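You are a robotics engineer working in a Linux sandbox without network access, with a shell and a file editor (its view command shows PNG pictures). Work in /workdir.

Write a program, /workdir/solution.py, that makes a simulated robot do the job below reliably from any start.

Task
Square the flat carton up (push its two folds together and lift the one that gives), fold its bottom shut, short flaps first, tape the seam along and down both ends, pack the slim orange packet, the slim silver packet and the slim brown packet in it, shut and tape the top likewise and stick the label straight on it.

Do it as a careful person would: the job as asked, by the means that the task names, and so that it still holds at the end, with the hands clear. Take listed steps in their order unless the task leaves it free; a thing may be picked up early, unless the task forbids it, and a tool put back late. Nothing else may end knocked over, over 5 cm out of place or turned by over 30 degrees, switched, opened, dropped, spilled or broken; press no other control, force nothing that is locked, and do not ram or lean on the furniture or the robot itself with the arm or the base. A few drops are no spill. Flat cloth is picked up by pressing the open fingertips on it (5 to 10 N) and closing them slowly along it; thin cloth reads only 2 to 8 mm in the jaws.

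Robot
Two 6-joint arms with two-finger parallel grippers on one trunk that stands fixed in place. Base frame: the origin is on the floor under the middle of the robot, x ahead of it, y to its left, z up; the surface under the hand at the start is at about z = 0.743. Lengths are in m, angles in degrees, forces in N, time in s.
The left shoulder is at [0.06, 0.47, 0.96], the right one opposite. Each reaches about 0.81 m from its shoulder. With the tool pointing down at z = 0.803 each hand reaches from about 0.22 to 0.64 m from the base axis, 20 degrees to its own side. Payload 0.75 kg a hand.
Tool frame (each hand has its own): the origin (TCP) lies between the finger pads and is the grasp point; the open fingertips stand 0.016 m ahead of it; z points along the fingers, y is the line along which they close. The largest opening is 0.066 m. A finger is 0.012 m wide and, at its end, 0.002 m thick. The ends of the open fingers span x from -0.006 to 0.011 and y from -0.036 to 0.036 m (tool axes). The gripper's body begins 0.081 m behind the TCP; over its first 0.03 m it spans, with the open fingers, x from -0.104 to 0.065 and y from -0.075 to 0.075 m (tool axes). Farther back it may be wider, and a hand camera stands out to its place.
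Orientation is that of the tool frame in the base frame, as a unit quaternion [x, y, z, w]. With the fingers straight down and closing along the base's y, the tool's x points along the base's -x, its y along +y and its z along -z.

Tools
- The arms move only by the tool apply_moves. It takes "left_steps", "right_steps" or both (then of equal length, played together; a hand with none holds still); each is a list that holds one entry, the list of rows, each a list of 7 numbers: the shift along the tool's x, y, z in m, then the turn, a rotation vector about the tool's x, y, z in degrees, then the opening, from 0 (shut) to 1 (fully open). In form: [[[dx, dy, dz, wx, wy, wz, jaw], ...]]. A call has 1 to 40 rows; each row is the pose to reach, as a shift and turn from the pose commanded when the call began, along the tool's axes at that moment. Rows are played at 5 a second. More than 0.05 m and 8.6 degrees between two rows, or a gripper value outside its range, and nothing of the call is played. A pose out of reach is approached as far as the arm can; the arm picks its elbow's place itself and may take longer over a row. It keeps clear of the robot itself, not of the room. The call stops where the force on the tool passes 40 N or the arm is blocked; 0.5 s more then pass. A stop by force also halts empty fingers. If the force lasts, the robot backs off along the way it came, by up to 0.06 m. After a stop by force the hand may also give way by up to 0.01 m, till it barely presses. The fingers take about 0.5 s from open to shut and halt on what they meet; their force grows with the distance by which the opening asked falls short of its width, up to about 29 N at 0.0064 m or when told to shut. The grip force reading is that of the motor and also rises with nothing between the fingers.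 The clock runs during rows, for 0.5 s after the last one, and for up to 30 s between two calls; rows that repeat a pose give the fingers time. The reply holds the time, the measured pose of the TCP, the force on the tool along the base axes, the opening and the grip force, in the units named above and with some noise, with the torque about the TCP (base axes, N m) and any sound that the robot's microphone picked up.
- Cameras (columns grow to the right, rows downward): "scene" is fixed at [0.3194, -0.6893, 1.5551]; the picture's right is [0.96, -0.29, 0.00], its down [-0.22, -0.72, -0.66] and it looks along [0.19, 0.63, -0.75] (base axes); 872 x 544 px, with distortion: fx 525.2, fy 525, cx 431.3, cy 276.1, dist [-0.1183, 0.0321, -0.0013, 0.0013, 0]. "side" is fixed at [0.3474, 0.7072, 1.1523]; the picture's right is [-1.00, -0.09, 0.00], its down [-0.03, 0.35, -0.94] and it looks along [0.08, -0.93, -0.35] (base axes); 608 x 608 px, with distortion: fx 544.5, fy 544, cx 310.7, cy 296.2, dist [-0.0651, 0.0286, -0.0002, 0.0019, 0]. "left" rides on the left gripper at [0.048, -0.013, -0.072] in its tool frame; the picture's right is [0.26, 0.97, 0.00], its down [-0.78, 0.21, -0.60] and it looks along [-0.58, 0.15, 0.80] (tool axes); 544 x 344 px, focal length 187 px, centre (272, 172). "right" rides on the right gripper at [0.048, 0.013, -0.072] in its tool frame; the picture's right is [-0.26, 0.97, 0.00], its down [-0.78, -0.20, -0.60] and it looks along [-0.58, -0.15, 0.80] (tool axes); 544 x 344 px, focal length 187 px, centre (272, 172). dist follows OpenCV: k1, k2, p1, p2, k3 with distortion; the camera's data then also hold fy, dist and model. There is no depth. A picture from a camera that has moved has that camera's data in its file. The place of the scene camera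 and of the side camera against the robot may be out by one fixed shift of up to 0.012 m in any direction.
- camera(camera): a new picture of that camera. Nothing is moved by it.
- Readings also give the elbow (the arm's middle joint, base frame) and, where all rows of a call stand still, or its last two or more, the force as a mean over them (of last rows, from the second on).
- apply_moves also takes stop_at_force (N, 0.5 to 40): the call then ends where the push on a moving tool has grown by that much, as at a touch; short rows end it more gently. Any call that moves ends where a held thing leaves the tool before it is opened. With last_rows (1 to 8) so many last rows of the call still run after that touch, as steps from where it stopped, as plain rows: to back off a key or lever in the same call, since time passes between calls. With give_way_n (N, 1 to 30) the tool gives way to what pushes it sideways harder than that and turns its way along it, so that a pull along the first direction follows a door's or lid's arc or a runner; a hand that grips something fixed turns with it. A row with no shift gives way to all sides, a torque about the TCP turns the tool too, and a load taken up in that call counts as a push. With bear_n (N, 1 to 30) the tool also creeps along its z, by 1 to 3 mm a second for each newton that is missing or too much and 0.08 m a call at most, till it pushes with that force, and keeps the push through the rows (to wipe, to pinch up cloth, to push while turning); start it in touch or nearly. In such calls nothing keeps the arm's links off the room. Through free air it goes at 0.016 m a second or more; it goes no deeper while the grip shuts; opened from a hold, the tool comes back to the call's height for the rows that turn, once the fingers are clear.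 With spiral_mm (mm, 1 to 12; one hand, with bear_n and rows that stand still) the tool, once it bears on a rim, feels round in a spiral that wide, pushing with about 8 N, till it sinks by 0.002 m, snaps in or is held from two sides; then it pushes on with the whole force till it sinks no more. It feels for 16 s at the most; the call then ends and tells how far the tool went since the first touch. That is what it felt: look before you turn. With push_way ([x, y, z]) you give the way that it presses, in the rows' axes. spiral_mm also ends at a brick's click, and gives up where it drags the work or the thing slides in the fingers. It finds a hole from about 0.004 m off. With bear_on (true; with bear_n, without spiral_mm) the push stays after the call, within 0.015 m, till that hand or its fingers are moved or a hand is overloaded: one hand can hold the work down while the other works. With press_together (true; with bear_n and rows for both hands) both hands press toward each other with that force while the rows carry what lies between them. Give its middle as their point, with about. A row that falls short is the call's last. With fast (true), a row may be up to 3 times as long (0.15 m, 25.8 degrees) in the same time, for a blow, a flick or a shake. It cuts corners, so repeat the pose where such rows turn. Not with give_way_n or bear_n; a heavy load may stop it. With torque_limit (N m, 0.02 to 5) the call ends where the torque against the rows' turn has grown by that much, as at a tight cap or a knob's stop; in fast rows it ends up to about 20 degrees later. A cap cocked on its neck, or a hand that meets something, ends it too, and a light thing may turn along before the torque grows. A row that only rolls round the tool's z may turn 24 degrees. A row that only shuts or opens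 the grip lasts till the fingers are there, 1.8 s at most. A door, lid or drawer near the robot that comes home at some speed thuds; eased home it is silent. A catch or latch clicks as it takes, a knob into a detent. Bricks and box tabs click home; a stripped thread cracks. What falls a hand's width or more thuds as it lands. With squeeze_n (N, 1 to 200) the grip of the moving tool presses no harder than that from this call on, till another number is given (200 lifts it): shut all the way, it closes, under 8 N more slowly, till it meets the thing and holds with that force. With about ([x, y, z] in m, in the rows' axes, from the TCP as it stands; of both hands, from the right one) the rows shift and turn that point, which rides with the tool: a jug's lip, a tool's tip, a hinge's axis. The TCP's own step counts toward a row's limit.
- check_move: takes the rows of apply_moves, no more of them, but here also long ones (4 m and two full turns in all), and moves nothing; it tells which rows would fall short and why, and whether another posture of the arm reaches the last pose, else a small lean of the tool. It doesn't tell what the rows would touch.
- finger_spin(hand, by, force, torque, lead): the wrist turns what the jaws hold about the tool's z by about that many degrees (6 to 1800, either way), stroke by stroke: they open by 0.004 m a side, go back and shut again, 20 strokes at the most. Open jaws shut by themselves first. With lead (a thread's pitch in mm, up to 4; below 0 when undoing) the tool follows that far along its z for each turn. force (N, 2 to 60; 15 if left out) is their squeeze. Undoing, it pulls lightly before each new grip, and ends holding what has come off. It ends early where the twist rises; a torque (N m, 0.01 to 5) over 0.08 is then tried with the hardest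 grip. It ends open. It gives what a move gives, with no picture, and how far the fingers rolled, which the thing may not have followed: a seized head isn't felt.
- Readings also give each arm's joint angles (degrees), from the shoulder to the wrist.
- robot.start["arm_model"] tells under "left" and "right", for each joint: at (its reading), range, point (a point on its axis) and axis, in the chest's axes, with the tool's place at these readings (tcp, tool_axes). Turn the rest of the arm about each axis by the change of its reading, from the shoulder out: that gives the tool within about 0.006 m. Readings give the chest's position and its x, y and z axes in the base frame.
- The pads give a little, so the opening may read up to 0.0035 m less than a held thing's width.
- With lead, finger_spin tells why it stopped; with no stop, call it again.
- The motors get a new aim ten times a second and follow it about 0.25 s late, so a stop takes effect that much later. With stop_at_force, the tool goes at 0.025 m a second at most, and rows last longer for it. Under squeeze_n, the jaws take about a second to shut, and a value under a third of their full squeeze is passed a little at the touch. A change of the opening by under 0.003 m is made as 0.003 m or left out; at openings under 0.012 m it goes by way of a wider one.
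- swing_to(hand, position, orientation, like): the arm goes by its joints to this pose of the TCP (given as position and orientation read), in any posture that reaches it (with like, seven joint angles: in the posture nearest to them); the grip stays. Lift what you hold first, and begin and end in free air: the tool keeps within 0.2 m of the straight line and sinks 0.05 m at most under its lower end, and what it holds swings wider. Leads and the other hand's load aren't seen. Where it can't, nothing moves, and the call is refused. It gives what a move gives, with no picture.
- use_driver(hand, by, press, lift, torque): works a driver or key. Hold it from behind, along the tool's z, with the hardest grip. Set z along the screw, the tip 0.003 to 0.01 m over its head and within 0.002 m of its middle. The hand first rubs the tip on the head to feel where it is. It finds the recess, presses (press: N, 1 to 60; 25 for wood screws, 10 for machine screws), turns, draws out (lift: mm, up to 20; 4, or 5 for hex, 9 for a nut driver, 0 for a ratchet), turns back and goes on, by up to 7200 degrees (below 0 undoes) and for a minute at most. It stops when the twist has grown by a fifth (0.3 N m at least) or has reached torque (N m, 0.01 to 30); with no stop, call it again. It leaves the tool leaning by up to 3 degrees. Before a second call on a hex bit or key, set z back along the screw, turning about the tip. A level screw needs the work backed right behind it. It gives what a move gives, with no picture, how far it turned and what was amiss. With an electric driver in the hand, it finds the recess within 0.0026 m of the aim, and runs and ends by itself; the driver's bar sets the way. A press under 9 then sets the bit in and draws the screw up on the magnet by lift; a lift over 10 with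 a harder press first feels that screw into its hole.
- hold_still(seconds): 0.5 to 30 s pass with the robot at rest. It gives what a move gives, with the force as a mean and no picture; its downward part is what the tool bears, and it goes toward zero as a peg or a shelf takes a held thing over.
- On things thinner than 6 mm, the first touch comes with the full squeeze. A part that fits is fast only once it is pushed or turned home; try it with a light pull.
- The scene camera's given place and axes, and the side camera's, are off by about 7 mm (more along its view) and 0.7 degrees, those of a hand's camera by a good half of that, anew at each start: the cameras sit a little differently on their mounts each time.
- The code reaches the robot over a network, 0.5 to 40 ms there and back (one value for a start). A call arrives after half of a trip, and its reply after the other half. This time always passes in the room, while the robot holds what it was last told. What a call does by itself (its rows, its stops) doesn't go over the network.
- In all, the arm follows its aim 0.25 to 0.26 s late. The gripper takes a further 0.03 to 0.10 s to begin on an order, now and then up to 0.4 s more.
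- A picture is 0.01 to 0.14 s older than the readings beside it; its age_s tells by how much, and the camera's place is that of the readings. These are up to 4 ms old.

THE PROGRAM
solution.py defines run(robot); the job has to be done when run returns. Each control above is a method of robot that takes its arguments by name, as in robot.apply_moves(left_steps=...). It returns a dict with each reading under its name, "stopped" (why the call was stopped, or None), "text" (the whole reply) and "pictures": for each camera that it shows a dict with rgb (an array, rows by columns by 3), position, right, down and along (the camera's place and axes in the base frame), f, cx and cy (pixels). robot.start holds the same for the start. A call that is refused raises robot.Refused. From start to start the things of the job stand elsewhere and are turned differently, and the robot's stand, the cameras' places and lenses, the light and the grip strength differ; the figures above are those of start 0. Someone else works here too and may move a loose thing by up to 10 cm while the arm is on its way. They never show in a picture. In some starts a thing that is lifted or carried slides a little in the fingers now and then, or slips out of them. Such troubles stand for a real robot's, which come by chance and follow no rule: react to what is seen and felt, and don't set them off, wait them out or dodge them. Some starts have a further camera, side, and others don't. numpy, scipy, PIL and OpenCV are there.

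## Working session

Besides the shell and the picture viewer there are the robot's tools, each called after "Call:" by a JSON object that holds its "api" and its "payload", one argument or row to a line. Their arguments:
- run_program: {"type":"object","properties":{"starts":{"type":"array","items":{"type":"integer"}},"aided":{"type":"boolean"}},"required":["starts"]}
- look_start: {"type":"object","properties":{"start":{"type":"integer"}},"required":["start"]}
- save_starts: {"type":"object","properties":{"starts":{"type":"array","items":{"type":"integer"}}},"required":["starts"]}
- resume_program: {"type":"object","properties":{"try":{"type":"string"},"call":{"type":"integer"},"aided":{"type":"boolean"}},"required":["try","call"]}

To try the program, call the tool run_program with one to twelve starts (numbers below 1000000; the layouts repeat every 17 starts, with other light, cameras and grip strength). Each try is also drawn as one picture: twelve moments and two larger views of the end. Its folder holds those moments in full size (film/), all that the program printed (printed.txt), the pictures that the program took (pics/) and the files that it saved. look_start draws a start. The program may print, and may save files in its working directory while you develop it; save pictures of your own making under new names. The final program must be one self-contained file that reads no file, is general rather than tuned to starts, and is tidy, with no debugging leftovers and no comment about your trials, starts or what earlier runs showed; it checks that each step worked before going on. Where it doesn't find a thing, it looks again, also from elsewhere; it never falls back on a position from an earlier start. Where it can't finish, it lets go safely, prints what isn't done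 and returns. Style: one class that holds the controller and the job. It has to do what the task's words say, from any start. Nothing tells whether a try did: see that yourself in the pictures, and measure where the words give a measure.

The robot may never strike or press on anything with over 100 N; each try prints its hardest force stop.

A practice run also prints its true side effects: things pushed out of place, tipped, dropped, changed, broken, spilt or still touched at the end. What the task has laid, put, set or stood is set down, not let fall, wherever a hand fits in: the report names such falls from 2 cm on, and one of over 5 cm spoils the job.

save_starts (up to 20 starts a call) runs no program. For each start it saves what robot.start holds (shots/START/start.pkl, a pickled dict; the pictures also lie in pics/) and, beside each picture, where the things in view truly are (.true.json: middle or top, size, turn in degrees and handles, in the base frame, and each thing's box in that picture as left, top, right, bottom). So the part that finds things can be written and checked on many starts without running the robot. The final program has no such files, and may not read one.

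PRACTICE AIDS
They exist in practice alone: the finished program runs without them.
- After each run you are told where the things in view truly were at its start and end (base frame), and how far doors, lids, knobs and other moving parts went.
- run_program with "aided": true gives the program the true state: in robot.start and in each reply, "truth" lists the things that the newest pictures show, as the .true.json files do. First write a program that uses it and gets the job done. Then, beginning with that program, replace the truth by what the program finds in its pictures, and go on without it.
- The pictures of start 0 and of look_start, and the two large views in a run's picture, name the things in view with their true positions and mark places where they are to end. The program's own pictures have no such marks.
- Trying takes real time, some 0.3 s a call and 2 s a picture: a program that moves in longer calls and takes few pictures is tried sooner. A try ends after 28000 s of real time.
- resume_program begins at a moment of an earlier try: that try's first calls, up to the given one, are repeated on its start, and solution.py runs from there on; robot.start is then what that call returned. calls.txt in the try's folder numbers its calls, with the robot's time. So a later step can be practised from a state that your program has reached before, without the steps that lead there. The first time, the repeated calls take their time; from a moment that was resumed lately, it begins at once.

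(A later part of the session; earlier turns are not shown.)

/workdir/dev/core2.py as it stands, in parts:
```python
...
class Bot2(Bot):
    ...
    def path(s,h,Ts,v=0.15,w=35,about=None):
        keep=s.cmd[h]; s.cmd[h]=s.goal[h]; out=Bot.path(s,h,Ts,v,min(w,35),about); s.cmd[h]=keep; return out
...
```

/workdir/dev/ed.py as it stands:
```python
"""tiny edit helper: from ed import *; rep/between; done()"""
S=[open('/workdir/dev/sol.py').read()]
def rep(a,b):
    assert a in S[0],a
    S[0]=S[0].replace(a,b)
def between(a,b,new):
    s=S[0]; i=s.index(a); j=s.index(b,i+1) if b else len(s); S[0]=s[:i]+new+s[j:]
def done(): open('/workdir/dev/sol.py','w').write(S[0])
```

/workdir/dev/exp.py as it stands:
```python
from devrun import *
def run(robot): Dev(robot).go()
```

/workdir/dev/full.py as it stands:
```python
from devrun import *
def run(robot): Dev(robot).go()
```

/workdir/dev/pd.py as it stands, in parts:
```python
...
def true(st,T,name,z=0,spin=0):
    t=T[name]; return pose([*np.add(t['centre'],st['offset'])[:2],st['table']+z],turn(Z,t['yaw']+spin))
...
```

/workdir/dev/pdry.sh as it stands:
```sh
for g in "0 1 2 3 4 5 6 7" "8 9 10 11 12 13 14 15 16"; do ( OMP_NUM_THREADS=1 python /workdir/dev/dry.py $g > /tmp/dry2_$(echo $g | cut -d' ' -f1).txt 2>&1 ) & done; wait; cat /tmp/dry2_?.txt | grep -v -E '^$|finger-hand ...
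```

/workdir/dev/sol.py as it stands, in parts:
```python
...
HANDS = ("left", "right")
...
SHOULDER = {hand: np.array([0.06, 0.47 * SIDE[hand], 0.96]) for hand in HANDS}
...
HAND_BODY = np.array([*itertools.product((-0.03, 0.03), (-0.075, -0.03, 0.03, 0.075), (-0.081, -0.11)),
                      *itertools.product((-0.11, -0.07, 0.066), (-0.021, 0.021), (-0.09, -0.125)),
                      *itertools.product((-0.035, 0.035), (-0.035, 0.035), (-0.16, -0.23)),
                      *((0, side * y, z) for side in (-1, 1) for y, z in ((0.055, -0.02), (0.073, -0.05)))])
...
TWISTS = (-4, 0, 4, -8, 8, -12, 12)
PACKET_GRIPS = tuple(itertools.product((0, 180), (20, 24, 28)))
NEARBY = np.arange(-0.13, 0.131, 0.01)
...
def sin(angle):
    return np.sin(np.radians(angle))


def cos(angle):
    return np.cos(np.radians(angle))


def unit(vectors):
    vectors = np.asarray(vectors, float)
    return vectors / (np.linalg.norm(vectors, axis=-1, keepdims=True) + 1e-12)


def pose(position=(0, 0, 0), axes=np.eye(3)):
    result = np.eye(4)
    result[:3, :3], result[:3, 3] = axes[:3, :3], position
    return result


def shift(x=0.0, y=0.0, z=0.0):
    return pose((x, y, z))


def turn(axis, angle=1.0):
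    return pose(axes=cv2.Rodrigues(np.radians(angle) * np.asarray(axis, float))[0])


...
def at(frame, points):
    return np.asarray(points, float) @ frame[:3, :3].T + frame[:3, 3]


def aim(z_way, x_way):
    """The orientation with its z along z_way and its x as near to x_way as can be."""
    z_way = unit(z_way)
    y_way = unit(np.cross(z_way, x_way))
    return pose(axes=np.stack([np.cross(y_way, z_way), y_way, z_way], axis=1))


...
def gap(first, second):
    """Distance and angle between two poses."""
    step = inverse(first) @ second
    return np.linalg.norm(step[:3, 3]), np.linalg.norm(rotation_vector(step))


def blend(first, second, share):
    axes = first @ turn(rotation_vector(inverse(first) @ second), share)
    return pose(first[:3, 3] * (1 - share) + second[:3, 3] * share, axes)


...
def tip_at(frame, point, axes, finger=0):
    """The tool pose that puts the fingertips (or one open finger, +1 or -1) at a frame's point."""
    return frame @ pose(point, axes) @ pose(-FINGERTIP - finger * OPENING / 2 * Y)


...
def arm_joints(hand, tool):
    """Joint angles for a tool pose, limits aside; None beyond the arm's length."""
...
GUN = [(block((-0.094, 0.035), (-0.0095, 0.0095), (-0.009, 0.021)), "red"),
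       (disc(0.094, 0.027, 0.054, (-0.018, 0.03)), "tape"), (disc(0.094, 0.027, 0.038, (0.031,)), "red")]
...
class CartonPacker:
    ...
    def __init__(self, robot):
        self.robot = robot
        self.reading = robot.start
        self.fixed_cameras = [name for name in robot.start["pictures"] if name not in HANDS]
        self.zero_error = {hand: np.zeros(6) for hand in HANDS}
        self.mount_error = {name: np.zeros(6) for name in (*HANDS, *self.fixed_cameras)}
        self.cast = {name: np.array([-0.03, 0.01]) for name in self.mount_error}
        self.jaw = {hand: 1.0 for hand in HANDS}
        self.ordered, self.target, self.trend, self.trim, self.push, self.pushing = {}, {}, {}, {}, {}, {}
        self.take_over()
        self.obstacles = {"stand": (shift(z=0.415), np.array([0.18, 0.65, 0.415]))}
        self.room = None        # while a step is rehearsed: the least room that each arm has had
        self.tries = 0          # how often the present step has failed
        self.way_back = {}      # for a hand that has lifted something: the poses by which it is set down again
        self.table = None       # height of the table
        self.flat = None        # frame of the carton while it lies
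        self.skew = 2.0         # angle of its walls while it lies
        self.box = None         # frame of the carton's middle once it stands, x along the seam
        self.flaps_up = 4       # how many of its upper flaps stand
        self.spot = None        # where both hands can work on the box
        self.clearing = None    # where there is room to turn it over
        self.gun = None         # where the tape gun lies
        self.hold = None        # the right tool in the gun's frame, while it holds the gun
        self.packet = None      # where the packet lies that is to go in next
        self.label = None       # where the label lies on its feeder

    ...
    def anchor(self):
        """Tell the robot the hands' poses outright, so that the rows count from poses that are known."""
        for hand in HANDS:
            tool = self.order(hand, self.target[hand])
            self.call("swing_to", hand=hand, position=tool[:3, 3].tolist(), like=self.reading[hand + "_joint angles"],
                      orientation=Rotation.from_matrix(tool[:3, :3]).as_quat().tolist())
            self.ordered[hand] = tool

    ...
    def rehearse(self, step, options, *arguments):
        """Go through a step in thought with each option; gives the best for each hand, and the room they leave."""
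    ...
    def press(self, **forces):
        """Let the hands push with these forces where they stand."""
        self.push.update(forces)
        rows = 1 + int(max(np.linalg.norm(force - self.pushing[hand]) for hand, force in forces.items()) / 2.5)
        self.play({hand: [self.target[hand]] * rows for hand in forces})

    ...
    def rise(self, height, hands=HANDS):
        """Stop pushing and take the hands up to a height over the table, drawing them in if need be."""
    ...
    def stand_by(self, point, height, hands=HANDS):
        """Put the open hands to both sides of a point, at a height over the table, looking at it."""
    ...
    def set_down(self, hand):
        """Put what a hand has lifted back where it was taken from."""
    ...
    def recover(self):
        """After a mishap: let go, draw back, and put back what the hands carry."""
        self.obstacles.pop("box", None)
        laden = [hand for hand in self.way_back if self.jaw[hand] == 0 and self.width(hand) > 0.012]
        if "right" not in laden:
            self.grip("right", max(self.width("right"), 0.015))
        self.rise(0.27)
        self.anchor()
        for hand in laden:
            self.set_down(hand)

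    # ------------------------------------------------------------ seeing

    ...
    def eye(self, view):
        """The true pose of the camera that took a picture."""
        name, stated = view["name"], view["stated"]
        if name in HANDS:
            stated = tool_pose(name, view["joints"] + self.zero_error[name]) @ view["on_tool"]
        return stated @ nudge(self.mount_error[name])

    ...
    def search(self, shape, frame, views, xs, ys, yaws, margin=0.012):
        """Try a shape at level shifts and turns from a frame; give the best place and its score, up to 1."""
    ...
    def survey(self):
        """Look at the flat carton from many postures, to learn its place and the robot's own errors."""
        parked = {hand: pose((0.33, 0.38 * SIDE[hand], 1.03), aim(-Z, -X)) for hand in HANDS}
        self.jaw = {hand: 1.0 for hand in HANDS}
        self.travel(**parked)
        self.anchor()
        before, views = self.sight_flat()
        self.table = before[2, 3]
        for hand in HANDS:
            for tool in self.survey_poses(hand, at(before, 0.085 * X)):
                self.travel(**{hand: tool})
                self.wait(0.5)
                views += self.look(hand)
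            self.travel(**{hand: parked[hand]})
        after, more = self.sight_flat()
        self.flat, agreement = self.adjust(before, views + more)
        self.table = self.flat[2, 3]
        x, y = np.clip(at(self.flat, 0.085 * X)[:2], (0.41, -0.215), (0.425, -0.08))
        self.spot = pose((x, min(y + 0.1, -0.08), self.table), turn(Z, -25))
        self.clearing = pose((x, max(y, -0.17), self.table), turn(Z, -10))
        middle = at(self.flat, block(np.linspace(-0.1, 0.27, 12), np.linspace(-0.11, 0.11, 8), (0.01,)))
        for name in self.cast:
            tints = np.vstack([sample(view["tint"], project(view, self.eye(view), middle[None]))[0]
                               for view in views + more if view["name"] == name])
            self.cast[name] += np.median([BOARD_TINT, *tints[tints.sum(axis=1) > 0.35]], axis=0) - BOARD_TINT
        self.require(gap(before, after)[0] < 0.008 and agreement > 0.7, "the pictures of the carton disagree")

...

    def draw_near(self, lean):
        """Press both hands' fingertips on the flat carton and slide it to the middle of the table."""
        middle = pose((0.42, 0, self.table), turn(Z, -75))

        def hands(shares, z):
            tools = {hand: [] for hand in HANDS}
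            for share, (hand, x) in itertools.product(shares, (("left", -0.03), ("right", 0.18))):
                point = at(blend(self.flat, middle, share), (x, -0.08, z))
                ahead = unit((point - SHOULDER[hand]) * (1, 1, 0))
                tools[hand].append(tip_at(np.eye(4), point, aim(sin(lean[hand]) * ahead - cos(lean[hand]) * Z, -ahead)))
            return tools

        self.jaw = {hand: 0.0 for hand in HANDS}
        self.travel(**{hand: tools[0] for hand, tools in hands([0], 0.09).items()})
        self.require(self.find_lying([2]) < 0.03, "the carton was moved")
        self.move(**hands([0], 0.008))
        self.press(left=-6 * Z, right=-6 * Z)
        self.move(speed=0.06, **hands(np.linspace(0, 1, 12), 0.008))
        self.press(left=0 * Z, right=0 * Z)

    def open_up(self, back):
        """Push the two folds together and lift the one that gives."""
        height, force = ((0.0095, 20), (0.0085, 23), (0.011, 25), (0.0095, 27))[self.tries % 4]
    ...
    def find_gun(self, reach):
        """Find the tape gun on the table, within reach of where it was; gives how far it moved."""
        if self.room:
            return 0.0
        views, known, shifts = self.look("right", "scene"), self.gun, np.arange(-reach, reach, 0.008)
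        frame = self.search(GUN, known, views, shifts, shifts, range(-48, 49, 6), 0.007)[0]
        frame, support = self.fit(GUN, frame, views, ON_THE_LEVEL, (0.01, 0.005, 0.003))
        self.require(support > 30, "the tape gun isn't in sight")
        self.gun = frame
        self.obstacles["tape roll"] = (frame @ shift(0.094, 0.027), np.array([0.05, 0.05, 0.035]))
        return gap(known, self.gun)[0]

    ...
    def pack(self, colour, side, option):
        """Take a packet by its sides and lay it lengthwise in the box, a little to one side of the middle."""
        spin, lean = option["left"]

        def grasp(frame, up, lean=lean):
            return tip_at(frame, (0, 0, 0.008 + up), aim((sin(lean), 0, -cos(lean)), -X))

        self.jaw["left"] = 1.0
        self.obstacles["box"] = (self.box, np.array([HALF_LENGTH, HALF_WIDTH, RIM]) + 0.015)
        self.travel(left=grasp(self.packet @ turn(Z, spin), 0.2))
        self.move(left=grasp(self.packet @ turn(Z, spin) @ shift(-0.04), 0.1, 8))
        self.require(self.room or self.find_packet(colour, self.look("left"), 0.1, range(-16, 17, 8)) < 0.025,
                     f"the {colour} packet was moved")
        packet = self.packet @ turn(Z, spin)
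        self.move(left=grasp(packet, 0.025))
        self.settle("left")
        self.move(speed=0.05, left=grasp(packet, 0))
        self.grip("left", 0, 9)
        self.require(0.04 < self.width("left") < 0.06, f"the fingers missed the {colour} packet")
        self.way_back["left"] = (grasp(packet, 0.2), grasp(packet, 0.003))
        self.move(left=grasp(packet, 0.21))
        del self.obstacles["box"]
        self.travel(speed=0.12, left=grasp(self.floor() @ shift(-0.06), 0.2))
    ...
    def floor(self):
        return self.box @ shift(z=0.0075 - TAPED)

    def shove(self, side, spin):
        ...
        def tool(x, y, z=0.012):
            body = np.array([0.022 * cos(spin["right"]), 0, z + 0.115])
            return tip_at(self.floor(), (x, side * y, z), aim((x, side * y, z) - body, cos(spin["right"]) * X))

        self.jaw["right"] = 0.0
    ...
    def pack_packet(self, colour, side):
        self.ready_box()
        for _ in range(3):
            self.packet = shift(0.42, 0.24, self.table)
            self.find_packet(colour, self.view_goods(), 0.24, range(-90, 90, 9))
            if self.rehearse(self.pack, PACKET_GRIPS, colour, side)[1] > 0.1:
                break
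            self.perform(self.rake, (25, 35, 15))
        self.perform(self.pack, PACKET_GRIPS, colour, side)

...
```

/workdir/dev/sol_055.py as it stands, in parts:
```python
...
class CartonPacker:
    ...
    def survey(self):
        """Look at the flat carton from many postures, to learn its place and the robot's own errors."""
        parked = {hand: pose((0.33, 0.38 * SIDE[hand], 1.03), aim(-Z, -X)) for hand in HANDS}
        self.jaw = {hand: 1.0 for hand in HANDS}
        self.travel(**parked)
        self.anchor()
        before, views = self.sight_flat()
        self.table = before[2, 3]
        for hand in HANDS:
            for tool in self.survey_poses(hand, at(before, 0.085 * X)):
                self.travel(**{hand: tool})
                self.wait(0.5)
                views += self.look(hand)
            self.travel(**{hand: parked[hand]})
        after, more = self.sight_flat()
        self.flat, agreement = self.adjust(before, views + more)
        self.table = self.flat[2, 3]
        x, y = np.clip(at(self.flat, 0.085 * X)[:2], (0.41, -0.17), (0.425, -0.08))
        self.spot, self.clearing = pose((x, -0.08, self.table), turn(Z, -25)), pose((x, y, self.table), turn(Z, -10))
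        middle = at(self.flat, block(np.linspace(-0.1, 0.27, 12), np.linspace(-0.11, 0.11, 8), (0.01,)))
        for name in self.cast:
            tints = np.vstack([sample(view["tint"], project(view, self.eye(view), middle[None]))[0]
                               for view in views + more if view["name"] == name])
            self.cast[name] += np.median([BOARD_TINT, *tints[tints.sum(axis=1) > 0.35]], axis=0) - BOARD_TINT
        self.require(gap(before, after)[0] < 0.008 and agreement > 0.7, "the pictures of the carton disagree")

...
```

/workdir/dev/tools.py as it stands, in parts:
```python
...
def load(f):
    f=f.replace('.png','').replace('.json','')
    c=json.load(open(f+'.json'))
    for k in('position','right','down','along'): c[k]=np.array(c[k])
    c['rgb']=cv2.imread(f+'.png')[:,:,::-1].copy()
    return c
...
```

```bash
cd /workdir/dev; cat lay.py; python lay.py | cut -c1-220; cat dry.py; cat outs.sh brief.sh L
```

```text
import json,glob
from core import *
W=330; im=np.full((W*3,W*6,3),255,np.uint8)
for s in range(17):
    T={}
    for f in glob.glob(f'/workdir/shots/{s}/pics/*.true.json'):
        for t in json.load(open(f))['things']: T[t['name']]=t
    o=np.array([s%6*W,s//6*W]); px=lambda p:(o+np.array([W/2-p[1]*250,W-10-p[0]*250])).astype(int)
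    def rect(c,yaw,a,b,col,x0=None):
        P=[(pose([*c[:2],0],rot('z',yaw))@[x,y,0,1])[:2] for x,y in((-a if x0 is None else x0,-b),(a,-b),(a,b),(-a if x0 is None else x0,b))]
        cv2.polylines(im,[np.array([px(p) for p in P])],True,col,1,cv2.LINE_AA)
    for k,t in T.items():
        if k=='flat carton': rect(t['centre'],t['yaw'],.29,.137,(0,120,200),-.12)
        elif 'flat carton' not in k and 'size' in t and 'centre' in t and abs(t['centre'][1])<.62 and t['centre'][0]<1.1: rect(t['centre'],t['yaw'],t['size'][0]/2,t['size'][1]/2,(200,0,0) if 'packet' in k else (0,0,0))
    rect((.44,-.09),-25,.123,.088,(0,160,0))
    for y in(.47,-.47): cv2.circle(im,px((.06,y)),4,(0,0,0))
    cv2.putText(im,str(s),o+[5,20],0,.6,(0,0,0)); cv2.rectangle(im,o,o+W,(200,200,200))
cv2.imwrite('/workdir/v/m.png',im)
"""kinematic dry run of dev/exp.py on layouts: dry.py [layouts]"""
import sys,os,json,glob,re,pickle,traceback; sys.path.insert(0,'/workdir/dev')
from off import *
class Fake:
    class Refused(Exception): pass
    def __init__(s,start,state=None):
        s.layout=start%17; s.start=R(start%17).start; T=truth(start%17)
        s.q={h:np.delete(s.start[h+'_joint angles'],2) for h in HANDS}; s.cmd={h:tool_pose(h,s.q[h]) for h in HANDS}; s.jaw={h:1 for h in HANDS}; s.t=0
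        for f in sorted(glob.glob('/workdir/runs/*/state_[67]?.pkl')):
            if int(f.split('start')[1].split('/')[0])%17==s.layout and int(f.split('/')[3][:3])>=37: T={**pickle.load(open(f,'rb'))['T'],**T}
        c=T['flat carton']['centre']; T.setdefault('red tape gun',dict(name='red tape gun',centre=[.52,c[1]-.43,c[2]+.027],yaw=10,size=[.307,.125,.058]))
        if state:
            d=pickle.load(open(state,'rb')); T=d['T']; s.cmd=dict(d['ordered']); s.q={h:arm_joints(h,s.cmd[h]) for h in HANDS}
        s.T=list(T.values()); s.pics=s.start['pictures']; s.start.update(s.reply()); s.start['pictures']=s.pics; s.warn=set(); s.near={}; s.trace=[]
    def reply(s):
        r=dict(stopped=None,text='time_s',time_s=round(s.t,1),truth=s.T,pictures={})
        for h in HANDS:
            r[h+'_position']=s.cmd[h][:3,3].tolist(); r[h+'_orientation']=Rotation.from_matrix(s.cmd[h][:3,:3]).as_quat().tolist(); r[h+'_joint angles']=np.insert(s.q[h],2,0).tolist()
            r[h+'_wrist_force']=[0,0,0]; r[h+'_ft_torque']=[0,0,0]; r[h+'_gripper_width']=s.jaw[h]*0.066; r[h+'_gripper_force']=0
        return r
    def apply_moves(s,**kw):
        st=[f for f in traceback.extract_stack() if f.filename.endswith('sol.py') and f.name not in('play','call','move','travel','perform')]; where='/'.join(f'{f.name}:{f.lineno}' for f in st[-2:])
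        A=dict(s.cmd); H=[h for h in HANDS if h+'_steps' in kw]; n=len(kw[H[0]+'_steps'][0]); assert n<=40
        for k in range(n):
            for h in H:
                r=kw[h+'_steps'][0][k]; T=A[h]@pose(r[:3],turn(r[3:6])); d,a=gap(s.cmd[h],T); s.cmd[h]=T
                if d>0.05 or a>8.6: raise s.Refused(f'row too long {d} {a}')
                q=arm_joints(h,T)
                if q is None: raise s.Refused('cmd out of reach')
                if np.abs(q-s.q[h]).max()>40: s.warn.add(f'{where} {h} jump')
                s.q[h]=q; s.jaw[h]=r[6]
            for h in H: s.hits(h,where)
            s.trace.append((where,dict(s.q),dict(s.jaw)))
        s.t+=0.5+0.2*n; return s.reply()
    def swing_to(s,hand,position,orientation,like=None):
        s.cmd[hand]=pose(position,Rotation.from_quat(orientation).as_matrix()); s.q[hand]=arm_joints(hand,s.cmd[hand]); return s.reply()
    def hits(s,h,where):
        L=np.linspace; w=s.jaw[h]*.033; T=s.p.goal(h) if 0 else s.cmd[h]
        parts=dict(rail=block(L(-.03,.03,5),L(-.075,.075,9),(-.081,-.11)),dummy=block(L(-.11,-.06,4),L(-.021,.021,3),(-.095,-.13)),cam=block((.04,.066),L(-.021,.021,3),(-.075,-.105)),
            finger=np.vstack([L([0,k*(w+.006),0.004],[0,k*(w+.04),-.05],5) for k in(-1,1)]),wrist=block((-.04,0,.04),(-.04,0,.04),L(-.12,-.23,5)))
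        obst={'plate':(shift(-.1,0,.415),np.array([.56,1.3,.83]))}
        for t in s.T:
            if t['name'] in('label','label feeder','red tape gun') or 'packet' in t['name']:
                if not any(k in where for k in {'label':('label',),'feeder':('label',),'gun':('gun','tape'),'packet':('rake','pack','label','shove')}[t['name'].split()[-1]]): obst[t['name'].split()[-1]]=(pose(t['centre'],turn(Z,t['yaw'])),np.maximum(t['size'],.02))
        if 'gun' in obst: G=obst['gun'][0]; obst['gun']=(G@shift(.036,.009),np.array([.1,.1,.058])); obst['handle']=(G@shift(-.087,-.018),np.array([.13,.02,.03]))
        O=s.cmd[HANDS[h=='left']]; obst.update(Orail=(O@shift(z=-.096),np.array([.06,.15,.03])),Odummy=(O@shift(-.07,0,-.112),np.array([.08,.042,.036])),Ocam=(O@shift(.045,0,-.09),np.array([.042,.042,.03])),Owrist=(O@shift(z=-.175),np.array([.08,.08,.13])),Ofinger=(O@shift(z=-.035),np.array([.025,.03+s.jaw[HANDS[h=='left']]*.066,.1])))
        for n,P in parts.items():
            P=at(T,P)
            for o,(F,size) in obst.items():
                d=(np.abs(at(inverse(F),P))-size/2).max(1).min()
                k=f"{where.split(':')[0]} {h[0]} {n}-{o}"
                if d<(.004 if o[0]!='O' else -.006 if o=='Ofinger' else 0): s.near[k]=min(s.near.get(k,(9,'')),(round(d*1000),where.split('/')[0]))
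    def hold_still(s,seconds): s.t+=seconds; return s.reply()
    def camera(s,camera): return dict(text='taken',stopped=None,pictures={camera:s.pics[camera]},truth=s.T)
if __name__=='__main__':
    src=open('/workdir/dev/full.py').read(); m=re.search(r"state=\('(\w+)',(\d+)\)",src)
    D='/tmp/dry/'+(sys.argv+['a'])[1]; os.system(f'rm -rf {D}; mkdir -p {D}'); os.chdir(D); out=sys.stdout; W={}; WH={}
    for start in [int(m.group(1).split('start')[1])] if m else map(int,sys.argv[1:] or range(17)):
        sys.stdout=open('out.txt','w',buffering=1); g={}; exec(compile(src,'/workdir/dev/full.py','exec'),g); f=Fake(start,m and f'/workdir/runs/{m.group(1)}/state_{m.group(2)}.pkl')
        try: g['run'](f); res='ok'
        except RuntimeError as e: res=str(e)+str([f'{x.name}:{x.lineno}' for x in traceback.extract_tb(e.__traceback__) if x.filename.endswith('sol.py')][:3])
        for k,(d,w) in f.near.items(): W.setdefault(k,[]).append(f'{start}:{d}'); WH[k]=w
        L=[l.strip(' >\n') for l in open('out.txt') if l.startswith('  >') and ('room' not in l or min(map(float,l.split()[-2:]))<float(os.environ.get('ROOM',.5)))]
        print(start,res,round(f.t),*L,*sorted(f.warn),sep=' | ',file=out,end='\n' if f.warn or L else '; ')
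    print(file=out)
    for k in W: print(k,WH[k].split(':')[1],'-',*W[k][:8],file=out)
n=$(ls /workdir/runs | tail -1 | cut -d_ -f1); for d in /workdir/runs/${1:-$n}_*; do echo "== $(basename $d)"; cat $d/out.txt; done
sh /workdir/dev/outs.sh $1 | grep -E "^==|^!!|^Couldn|GAVE|EXC|>>|tape [0-9]|room (-|0\.[0-2])|room \S+ (-|0\.[0-2])|^CK [0-9]+ 13" | grep -v -E "roll:[0-9]+ move heard: snap$" | cut -c1-190 | awk '/^== /{n=0} {n++; if(n<'${2:-16}') print}'
#!/bin/sh
awk -v a=$2 -v b=$3 '$1+0>0{n=$1} n>=a && n<=b' /workdir/runs/$(echo $1 | sed s/_/_start/)/log.txt | grep -v -E " (left|right|scene)$" | cut -c1-${4:-210}
```

View /workdir/v/m.png

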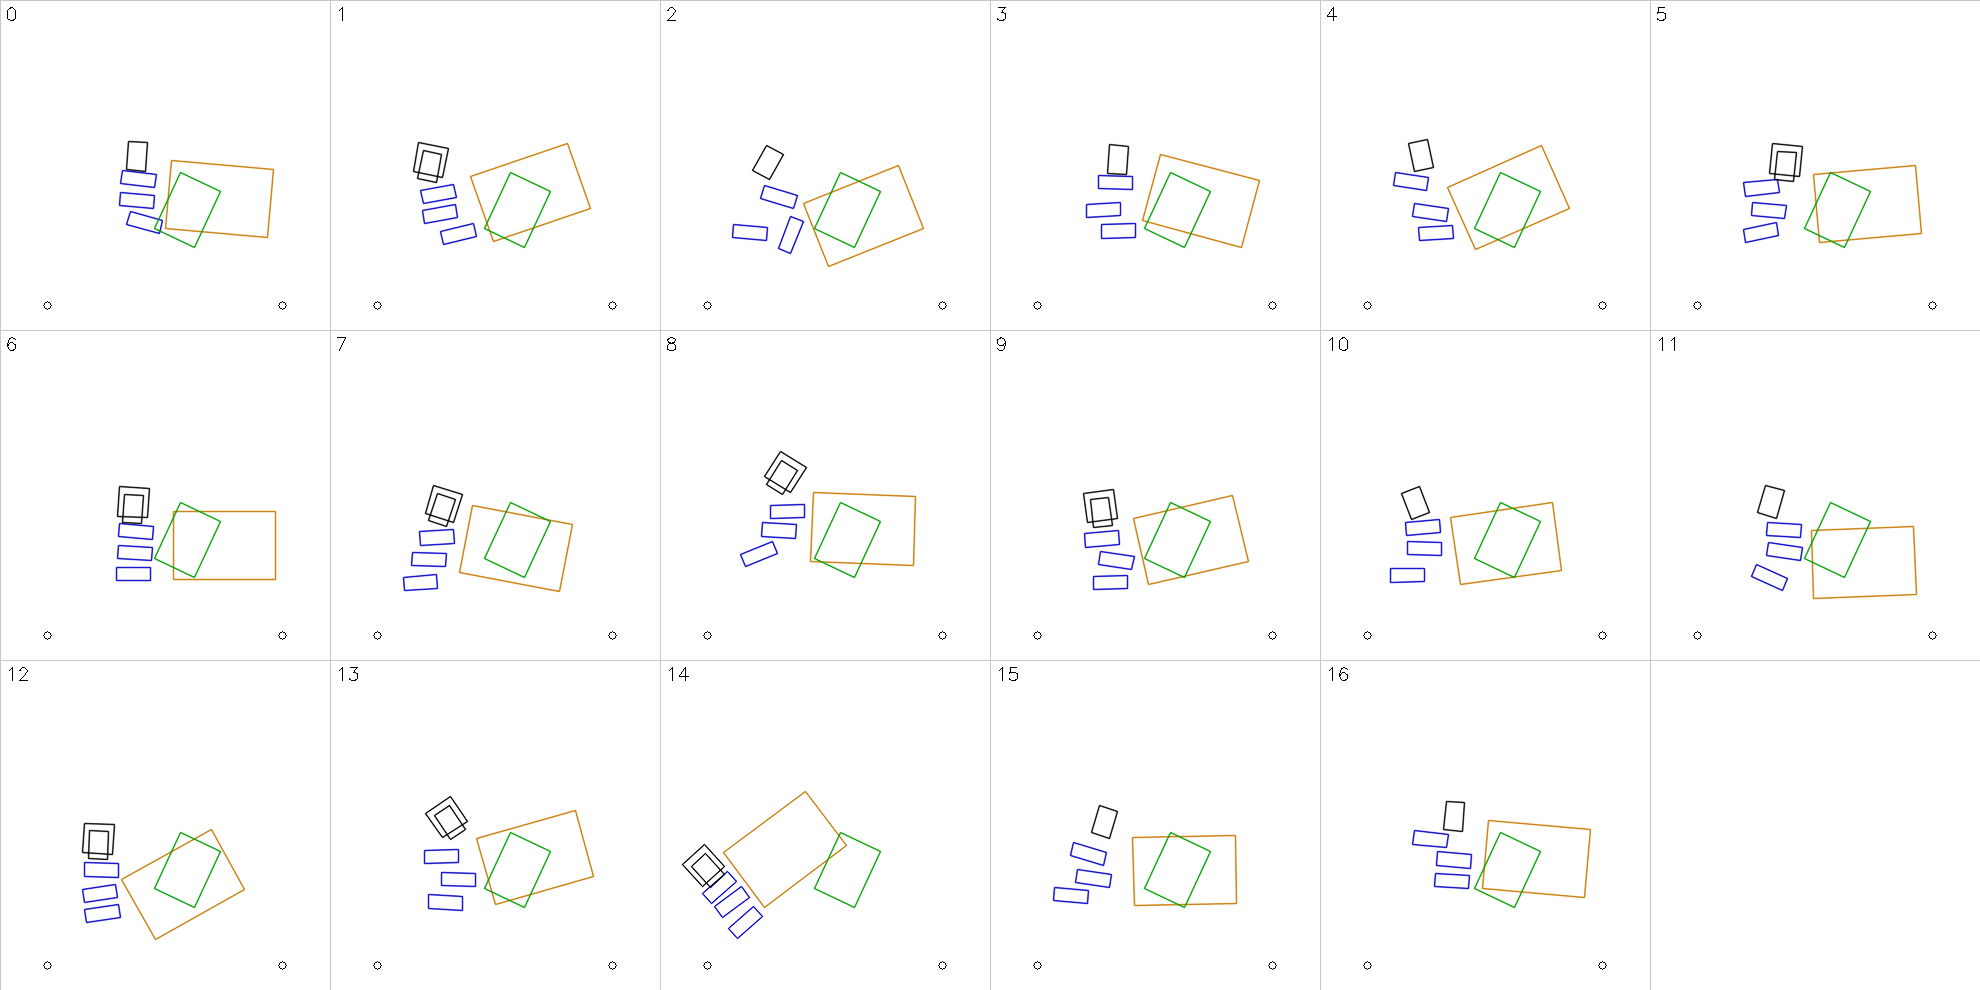

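```bash
cd /workdir/dev; python - <<'E'
import json,glob
for s in range(17):
    T={}
    for f in glob.glob(f'/workdir/shots/{s}/pics/*.true.json'):
        for t in json.load(open(f))['things']: T[t['name']]=t
    g=lambda n:'(%.2f,%.2f,%d)'%(*T[n]['centre'][:2],T[n]['yaw']) if n in T else '-'
    print(s,'C',g('flat carton'),'o',g('slim orange packet'),'s',g('slim silver packet'),'b',g('slim brown packet'),'L',g('label'),'G',g('red tape gun'))
E
```

```text
0 C (0.49,-0.13,-95) o (0.39,0.08,-105) s (0.48,0.11,-95) b (0.56,0.11,-97) L (0.66,0.11,-95) G -
1 C (0.48,-0.06,-71) o (0.34,0.15,-77) s (0.42,0.22,-80) b (0.51,0.23,-79) L (0.61,0.26,-101) G -
2 C (0.38,-0.07,-68) o (0.34,0.14,-22) s (0.35,0.30,84) b (0.49,0.18,74) L (0.63,0.23,-118) G -
3 C (0.50,-0.10,-105) o (0.36,0.14,-88) s (0.44,0.21,-87) b (0.55,0.16,-91) L (0.64,0.15,-94) G -
4 C (0.45,-0.02,-66) o (0.35,0.20,-87) s (0.43,0.22,-98) b (0.55,0.30,82) L (0.66,0.26,-78) G -
5 C (0.46,-0.12,-85) o (0.35,0.22,-79) s (0.44,0.18,-96) b (0.53,0.21,-84) L (0.61,0.12,-95) G -
6 C (0.42,-0.15,-90) o (0.30,0.12,-91) s (0.39,0.12,-93) b (0.47,0.12,-95) L (0.56,0.13,-93) G -
7 C (0.42,0.00,-101) o (0.27,0.30,94) s (0.36,0.26,89) b (0.45,0.23,-87) L (0.56,0.21,-107) G -
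8 C (0.49,-0.07,-92) o (0.38,0.26,113) s (0.48,0.18,-93) b (0.55,0.15,-89) L (0.69,0.17,-122) G -
9 C (0.42,-0.06,-77) o (0.27,0.18,-89) s (0.36,0.15,-100) b (0.44,0.21,-85) L (0.55,0.21,-83) G -
10 C (0.41,0.00,-82) o (0.30,0.31,91) s (0.41,0.24,-92) b (0.49,0.25,-85) L (0.59,0.28,-69) G -
11 C (0.35,-0.11,-88) o (0.29,0.18,66) s (0.39,0.12,-99) b (0.48,0.12,-94) L (0.59,0.18,-106) G -
12 C (0.34,0.00,-61) o (0.27,0.25,-81) s (0.34,0.26,-82) b (0.44,0.25,-92) L (0.54,0.27,-93) G -
13 C (0.47,-0.08,-74) o (0.31,0.20,-93) s (0.40,0.14,-92) b (0.49,0.21,-88) L (0.63,0.18,-56) G -
14 C (0.47,0.23,-53) o (0.23,0.32,-48) s (0.31,0.37,126) b (0.37,0.42,-49) L (0.44,0.47,-48) G -
15 C (0.44,-0.03,-89) o (0.34,0.34,85) s (0.41,0.25,-99) b (0.50,0.27,-106) L (0.63,0.20,-108) G -
16 C (0.49,-0.12,-95) o (0.40,0.13,-93) s (0.48,0.12,-95) b (0.56,0.22,84) L (0.66,0.12,-95) G -
```

```bash
cd /workdir/dev; python - <<'E'
from ed import *
rep('''        x, y = np.clip(at(self.flat, 0.085 * X)[:2], (0.41, -0.215), (0.425, -0.08))
        self.spot = pose((x, min(y + 0.1, -0.08), self.table), turn(Z, -25))
        self.clearing = pose((x, max(y, -0.17), self.table), turn(Z, -10))
''','''        x, y = np.clip(at(self.flat, 0.085 * X)[:2], (0.41, -0.17), (0.425, -0.08))
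        self.spot = pose((x, -0.08, self.table), turn(Z, -25))
        self.clearing = pose((x, y, self.table), turn(Z, -10))
''')
rep('PACKET_GRIPS = tuple(itertools.product((0, 180), (20, 24, 28)))','PACKET_GRIPS = tuple(itertools.product((0, 0.015, 0.03), (0, 180), (20, 24, 28)))')
rep('''        spin, lean = option["left"]

        def grasp(frame, up, lean=lean):''','''        self.off_centre, spin, lean = option["left"]
        held = turn(Z, spin) @ shift(-self.off_centre)

        def grasp(frame, up, lean=lean):''')
rep('grasp(self.packet @ turn(Z, spin), 0.2)','grasp(self.packet @ held, 0.2)')
rep('grasp(self.packet @ turn(Z, spin) @ shift(-0.04), 0.1, 8)','grasp(self.packet @ held @ shift(-0.04), 0.1, 8)')
rep('packet = self.packet @ turn(Z, spin)\n','packet = self.packet @ held\n')
rep('''            body = np.array([0.022 * cos(spin["right"]), 0, z + 0.115])
            return tip_at(self.floor(), (x, side * y, z), aim((x, side * y, z) - body, cos(spin["right"]) * X))
''','''            tip, body = (x + self.off_centre, side * y, z), np.array([0.022 * cos(spin["right"]), 0, z + 0.115])
            return tip_at(self.floor(), tip, aim(tip - body, cos(spin["right"]) * X))
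''')
rep('''        self.label = None       #''','''        self.off_centre = 0.0   # how far from its middle it is taken, and so from the box's middle it is laid
        self.label = None       #''')
done()
E
OMP_NUM_THREADS=1 python dry.py 0 14 | cut -c1-400; cat /tmp/dry/0/out.txt | cut -c1-150 | head
```

```text
0 | ok | 832 | pack orange 1 [(0.03, 0, 28), (0, 0, 20)] l@1171 obst room 0.0 1.0 | pack brown 0 [(0.03, 0, 28), (0, 0, 20)] l@1173 obst room -1.6 1.0 | stick_label [20, 20] l@1249 q6 room 0.3 1.0
14 | the work is out of reach['achieve:1359', 'open_carton:1280', 'perform:427'] | 110 | open_up [5, 45] r@794 q2 room 0.8 0.4 | square_up [5, 10] r@827 far room 0.6 -99.0 | draw_near [10, 30] r@775 jump room 1.0 -12.6

seal r finger-handle 1308 - 0:-8
set_down r finger-handle 549 - 0:-4
CK 45 0:get_bearings t 104.5 c 0.472,0.228,0.732 y-53 t0 w2 b0,-0,0,0 t0,?,0,?
  label 51 err 0,0 -0.0 score -1.00
CK 51 1:find_feeder t 109.7 c 0.472,0.228,0.732 y-53 t0 w2 b0,-0,0,0 t0,?,0,?
  > open_up [5, 45] r@794 q2 room 0.8 0.4
  > square_up [5, 10] r@827 far room 0.6 -99.0
  > draw_near [10, 30] r@775 jump room 1.0 -12.6
```

```bash
cd /workdir/dev; sed -n 775p sol.py; python - <<'E'
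import sys; sys.path.insert(0,'.')
from sol import *
np.set_printoptions(precision=0,suppress=True)
flat=pose((.472,.228,.732),turn(Z,-53)); middle=pose((.42,0,.732),turn(Z,-75))
for lean in(10,20,30,40):
  for share in(0,.5,1):
    for z in (.09,.008):
        point=at(blend(flat,middle,share),(.18,-.08,z)); ahead=unit((point-SHOULDER['right'])*(1,1,0))
        print(lean,share,z,point*1000,arm_joints('right',tip_at(np.eye(4),point,aim(sin(lean)*ahead-cos(lean)*Z,-ahead))))
E
```

```text
        self.move(speed=0.06, **hands(np.linspace(0, 1, 12), 0.008))
10 0 0.09 [516.  36. 822.] None
10 0 0.008 [516.  36. 740.] None
10 0.5 0.09 [453. -83. 822.] [45. 40. 72. -0. 58.  0.]
10 0.5 0.008 [453. -83. 740.] [45. 48. 74. -0. 47.  0.]
10 1 0.09 [ 389. -195.  822.] [ 40.  20. 108.   0.  42.   0.]
10 1 0.008 [ 389. -195.  740.] [ 40.  31. 110.   0.  29.  -0.]
20 0 0.09 [516.  36. 822.] None
20 0 0.008 [516.  36. 740.] None
20 0.5 0.09 [453. -83. 822.] [45. 35. 85. -0. 41.  0.]
20 0.5 0.008 [453. -83. 740.] [45. 44. 86. -0. 30.  0.]
20 1 0.09 [ 389. -195.  822.] [ 40.  16. 117.   0.  27.   0.]
20 1 0.008 [ 389. -195.  740.] [ 40.  28. 119.   0.  13.  -0.]
30 0 0.09 [516.  36. 822.] [48. 57. 46. -0. 48.  0.]
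30 0 0.008 [516.  36. 740.] [48. 64. 47. -0. 39.  0.]
30 0.5 0.09 [453. -83. 822.] [45. 31. 96. -0. 24.  0.]
30 0.5 0.008 [453. -83. 740.] [45. 41. 96. -0. 13.  0.]
30 1 0.09 [ 389. -195.  822.] [ 40.  14. 126.   0.  11.  -0.]
30 1 0.008 [ 389. -195.  740.] [  40.   28.  126.  180.    4. -180.]
40 0 0.09 [516.  36. 822.] [48. 50. 63. -0. 27.  0.]
40 0 0.008 [516.  36. 740.] [48. 59. 62. -0. 19.  0.]
40 0.5 0.09 [453. -83. 822.] [ 45.  29. 104.   0.   7.   0.]
40 0.5 0.008 [453. -83. 740.] [ 45.  40. 104. 180.   4. 180.]
40 1 0.09 [ 389. -195.  822.] [  40.   13.  133. -180.    6.  180.]
40 1 0.008 [ 389. -195.  740.] [  40.   29.  132.  180.   22. -180.]
```

```bash
cd /workdir/dev; python - <<'E'
from ed import *
rep('''                ahead = unit((point - SHOULDER[hand]) * (1, 1, 0))
                tools[hand].append(tip_at(np.eye(4), point, aim(sin(lean[hand]) * ahead - cos(lean[hand]) * Z, -ahead)))
''','''                ahead, lean = unit((point - SHOULDER[hand]) * (1, 1, 0)), np.interp(share, (0, 1), (leans[hand], 10))
                tools[hand].append(tip_at(np.eye(4), point, aim(sin(lean) * ahead - cos(lean) * Z, -ahead)))
''')
rep('def draw_near(self, lean):','def draw_near(self, leans):')
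rep('''            if self.rehearse(self.pack, PACKET_GRIPS, colour, side)[1] > 0.1:
                break
''','''            if gap(self.packet, self.label)[0] > 0.18 or self.rehearse(self.pack, PACKET_GRIPS, colour, side)[1] > 0.1:
                break
''')
rep('''        frame = self.search(GUN, known, views, shifts, shifts, range(-48, 49, 6), 0.007)[0]
''','''        yaw = 180 if self.tries else 48
        frame = self.search(GUN, known, views, shifts, shifts, range(-yaw, yaw + 1, 6), 0.007)[0]
''')
rep('''        self.rise(0.27)
        self.anchor()
        for hand in laden:
            self.set_down(hand)
''','''        self.rise(0.27)
        for hand in laden:
            self.set_down(hand)
        self.stand_by(np.array([0.42, 0, self.table]), 0.33)
        self.anchor()
''')
done()
E
sh pdry.sh
```

```text
0 | ok | 816 | pack orange 1 [(0.03, 0, 28), (0, 0, 20)] l@1173 obst room 0.0 1.0 |rake| stick_label [20, 20] l@1251 q6 room 0.3 1.0
1 | ok | 814 |rake
2 | ok | 815 | stick_label [25, 20] l@1256 q4 room 0.3 1.0
3 | ok | 823 |rake
4 | ok | 808; 5 | ok | 801; 6 | ok | 798 | turn_over [(40, 0), (20, 0)] l@919 obst room 0.4 1.0 |rake
7 | ok | 816; 
open_carton r finger-gun 1284 - 4:2 6:0
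open_up r finger-gun 798 - 4:2 6:2
right_box l dummy-label 1317 - 6:3
open_carton l finger-packet 1284 - 7:1
open_up l finger-packet 798 - 7:1
square_carton l finger-packet 1290 - 7:1
8 | ok | 813; 9 | ok | 815 |rake
10 | ok | 767 | pack brown 0 [(0.03, 180, 24), (0, 0, 20)] l@1173 obst room 0.2 1.0 | pack brown 0 [(0.03, 180, 24), (0, 0, 20)] l@1173 obst room 0.2 1.0
11 | ok | 820 |rake
12 | ok | 824 | pack brown 0 [(0.03, 180, 28), (0, 0, 20)] l@1173 obst room 0.0 1.0
13 | ok | 806 | stick_label [20, 20] l@1263 obst room 0.4 1.0
14 | the work is out of reach['achieve:1361', 'square_carton:1290', 'perform:427'] | 158 | open_up [5, 45] r@795 q2 room 0.8 0.4 | square_up [5, 10] r@828 far room 0.6 -99.0 | open_up [5, 45] r@795 q2 room 0.8 0.4 | square_up [5, 10] r@828 far room 0
15 | ok | 798; 16 | ok | 805 | stick_label [20, 20] l@1263 obst room 0.3 1.0
open_carton r finger-gun 1284 - 13:-11
open_up r finger-gun 798 - 13:-8
right_box l dummy-label 1317 - 13:3
label_box l rail-plate 1337 - 16:4
```

```bash
cd /workdir/dev; python - <<'E'
from ed import *
rep('''        self.press(left=0 * Z, right=0 * Z)

    def open_up''','''        self.press(left=0 * Z, right=0 * Z)
        self.flat = middle

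    def open_up''')
rep('colour, side)[1] > 0.1:','colour, side)[1] > 0.5:')
rep('''        for hand in laden:
            self.set_down(hand)
        self.stand_by(np.array([0.42, 0, self.table]), 0.33)
        self.anchor()
''','''        self.stand_by(np.array([0.42, 0, self.table]), 0.33, [hand for hand in HANDS if hand not in laden])
        self.anchor()
        for hand in laden:
            self.set_down(hand)
''')
done()
E
OMP_NUM_THREADS=1 python dry.py 14 10 | cut -c1-400; cat exp.py
```

```text
14 | the work is out of reach['achieve:1362', 'pack_packet:1329', 'perform:427'] | 426 | open_up [5, 45] r@796 q2 room 0.8 0.4 | square_up [5, 10] r@829 far room 0.6 -99.0 | pack orange 1 [(0, 180, 24), (0, 0, 20)] l@1176 q6 room -0.3 1.0
10 | ok | 779 | pack brown 0 [(0.03, 180, 24), (0, 0, 20)] l@1174 obst room 0.2 1.0

open_carton r finger-handle 1285 - 14:0
open_up r finger-handle 799 - 14:0
seal r finger-handle 1311 - 14:-10 10:-6
set_down r finger-handle 549 - 14:-4 10:-4
from devrun import *
def run(robot): Dev(robot).go()
```

```bash
cd /workdir/dev; sed -n 1166,1180p sol.py; python - <<'E'
import sys; sys.path.insert(0,'.')
from sol import *
np.set_printoptions(precision=0,suppress=True)
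for P in((.23,.32,-48),(.31,.37,-54),(.37,.42,-49),(.27,.18,-89)):
 F=pose((*P[:2],.732),turn(Z,P[2]))
 for spin in(0,180):
  for lean in(4,12,20):
    o=[]
    for up in (.2,0):
        T=tip_at(F@turn(Z,spin),(0,0,.008+up),aim((sin(lean),0,-cos(lean)),-X)); b=at(T,HAND_BODY)
        o+=[arm_joints('left',T),round((np.abs(b-[0,0,.415])-[.18,.65,.415]).max(1).min()*1000)]
    print(P,spin,lean,*o)
E
```

```text
        self.jaw["left"] = 1.0
        self.obstacles["box"] = (self.box, np.array([HALF_LENGTH, HALF_WIDTH, RIM]) + 0.015)
        self.travel(left=grasp(self.packet @ held, 0.2))
        self.move(left=grasp(self.packet @ held @ shift(-0.04), 0.1, 8))
        self.require(self.room or self.find_packet(colour, self.look("left"), 0.1, range(-16, 17, 8)) < 0.025,
                     f"the {colour} packet was moved")
        packet = self.packet @ held
        self.move(left=grasp(packet, 0.025))
        self.settle("left")
        self.move(speed=0.05, left=grasp(packet, 0))
        self.grip("left", 0, 9)
        self.require(0.04 < self.width("left") < 0.06, f"the fingers missed the {colour} packet")
        self.way_back["left"] = (grasp(packet, 0.2), grasp(packet, 0.003))
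        self.move(left=grasp(packet, 0.21))
(0.23, 0.32, -48) 0 4 [ 41. -24. 134.   1.  66.  -7.] 146 [ 41.  12. 150.   2.  14.  -9.] -5
(0.23, 0.32, -48) 0 12 [ 40. -30. 139.   2.  59.  -9.] 146 [ 40.  11. 156.  46.   2. -54.] -11
(0.23, 0.32, -48) 0 20 [ 38. -36. 144.   4.  52. -12.] 145 [  38.   12.  161.  165.   13. -175.] -17
(0.23, 0.32, -48) 180 4 [ 42. -19. 130.  -0.  73. 174.] 146 [ 42.  14. 145.  -1.  25. 175.] -3
(0.23, 0.32, -48) 180 12 [ 42. -13. 125.  -1.  80. 175.] 146 [ 42.  18. 139.  -2.  35. 176.] 3
(0.23, 0.32, -48) 180 20 [ 43.  -7. 121.  -2.  86. 175.] 145 [ 43.  22. 132.  -2.  45. 177.] 9
(0.31, 0.37, -54) 0 4 [ 20. -15. 126.   2.  65. -35.] 146 [ 20.  16. 141.   7.  20. -40.] 48
(0.31, 0.37, -54) 0 12 [ 16. -19. 131.   9.  59. -41.] 146 [ 16.  15. 146.  37.  12. -73.] 38
(0.31, 0.37, -54) 0 20 [ 12. -23. 136.  17.  54. -51.] 145 [  12.   15.  150.   91.   13. -132.] 29
(0.31, 0.37, -54) 180 4 [ 23. -11. 123.  -2.  72. 150.] 146 [ 23.  18. 136.  -4.  29. 153.] 51
(0.31, 0.37, -54) 180 12 [ 26.  -6. 118.  -6.  79. 154.] 146 [ 26.  22. 131.  -9.  39. 160.] 61
(0.31, 0.37, -54) 180 20 [ 28.  -1. 114.  -9.  85. 156.] 145 [ 28.  26. 125. -11.  48. 163.] 71
(0.37, 0.42, -49) 0 4 [  8.  -6. 118.   3.  66. -42.] 149 [  8.  21. 131.   6.  26. -47.] 110
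(0.37, 0.42, -49) 0 12 [  4. -10. 123.  10.  60. -50.] 146 [  4.  19. 136.  28.  19. -71.] 99
(0.37, 0.42, -49) 0 20 [ -1. -13. 127.  19.  54. -59.] 145 [  -1.   19.  140.   63.   17. -110.] 88
(0.37, 0.42, -49) 180 4 [ 11.  -3. 114.  -3.  72. 142.] 148 [ 11.  23. 127.  -4.  34. 145.] 105
(0.37, 0.42, -49) 180 12 [ 14.   1. 109.  -7.  79. 147.] 151 [ 14.  26. 121. -10.  43. 153.] 116
(0.37, 0.42, -49) 180 20 [ 16.   6. 105. -11.  86. 150.] 155 [ 16.  30. 116. -14.  52. 157.] 128
(0.27, 0.18, -89) 0 4 [ 53.   1. 109.   3.  67. -37.] 146 [ 53.  25. 121.   5.  30. -40.] 14
(0.27, 0.18, -89) 0 12 [ 50.  -3. 114.   9.  59. -43.] 146 [ 50.  24. 126.  21.  22. -58.] 14
(0.27, 0.18, -89) 0 20 [ 46.  -6. 120.  17.  53. -51.] 145 [ 46.  23. 131.  51.  17. -91.] 14
(0.27, 0.18, -89) 180 4 [ 55.   5. 104.  -2.  74. 147.] 146 [ 55.  28. 116.  -4.  39. 149.] 15
(0.27, 0.18, -89) 180 12 [ 58.  10.  99.  -6.  82. 150.] 146 [ 58.  31. 110.  -8.  49. 155.] 15
(0.27, 0.18, -89) 180 20 [ 60.  14.  93. -10.  90. 152.] 145 [ 60.  35. 104. -11.  59. 158.] 15
```

```bash
cd /workdir/dev; python - <<'E'
from ed import *
rep('(0, 0.015, 0.03), (0, 180), (20, 24, 28)','(0, 0.015, 0.03), (0, 180, 170, 190), (20, 24, 28)')
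done()
E
time OMP_NUM_THREADS=1 python dry.py 14 | cut -c1-400; grep '>' /tmp/dry/14/out.txt
```

```text
14 | ok | 809 | open_up [5, 45] r@796 q2 room 0.8 0.4 | square_up [5, 10] r@829 far room 0.6 -99.0 | pack orange 1 [(0, 170, 24), (0, 0, 20)] l@1174 obst room 0.1 1.0 | pack brown 0 [(0.03, 0, 28), (0, 0, 20)] l@1174 obst room -0.3 1.0 | rake [35, 25] l@1202 obst room 0.4 1.0

open_carton r finger-handle 1285 - 14:0
open_up r finger-handle 799 - 14:0
seal r finger-handle 1311 - 14:-10
set_down r finger-handle 549 - 14:-4
pack_packet l finger-plate 1329 - 14:1
  > open_up [5, 45] r@796 q2 room 0.8 0.4
  > square_up [5, 10] r@829 far room 0.6 -99.0
  > draw_near [10, 30] room 1.0 1.0
  > open_up [0, 10] room 1.0 1.0
  > square_up [0, 10] room 1.0 1.0
  > stand_up [(15, 0, 0), (15, 180, 0)] room 1.0 1.0
  > fold_short_flaps [0, 0] room 1.0 1.0
  > fold_long_flaps [0, 0] room 1.0 1.0
  > take_gun [-4, -4] room 1.0 1.0
  > tape_seam [12, 12] room 1.0 1.0
  > turn_over [(20, 0), (20, 0)] room 1.0 1.0
  > place_box [(15, 0, 0), (15, 0, 0)] room 1.0 1.0
  > pack orange 1 [(0, 170, 24), (0, 0, 20)] l@1174 obst room 0.1 1.0
  > shove 1 [0, 180] room 1.0 1.0
  > pack silver -1 [(0.015, 170, 28), (0, 0, 20)] room 0.9 1.0
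  > pack silver -1 [(0.015, 170, 28), (0, 0, 20)] room 0.9 1.0
  > shove -1 [0, 0] room 1.0 1.0
  > pack brown 0 [(0.03, 0, 28), (0, 0, 20)] l@1174 obst room -0.3 1.0
  > rake [35, 25] l@1202 obst room 0.4 1.0
  > pack brown 0 [(0, 170, 24), (0, 0, 20)] room 1.0 1.0
  > pack brown 0 [(0, 170, 24), (0, 0, 20)] room 1.0 1.0
  > fold_short_flaps [0, 0] room 1.0 1.0
  > fold_long_flaps [0, 0] room 1.0 1.0
  > take_gun [-4, -4] room 1.0 1.0
  > tape_seam [12, 24] room 1.0 1.0
  > stick_label [25, 20] room 0.8 1.0
real	0m18.005s
user	0m17.938s
sys	0m0.062s
```

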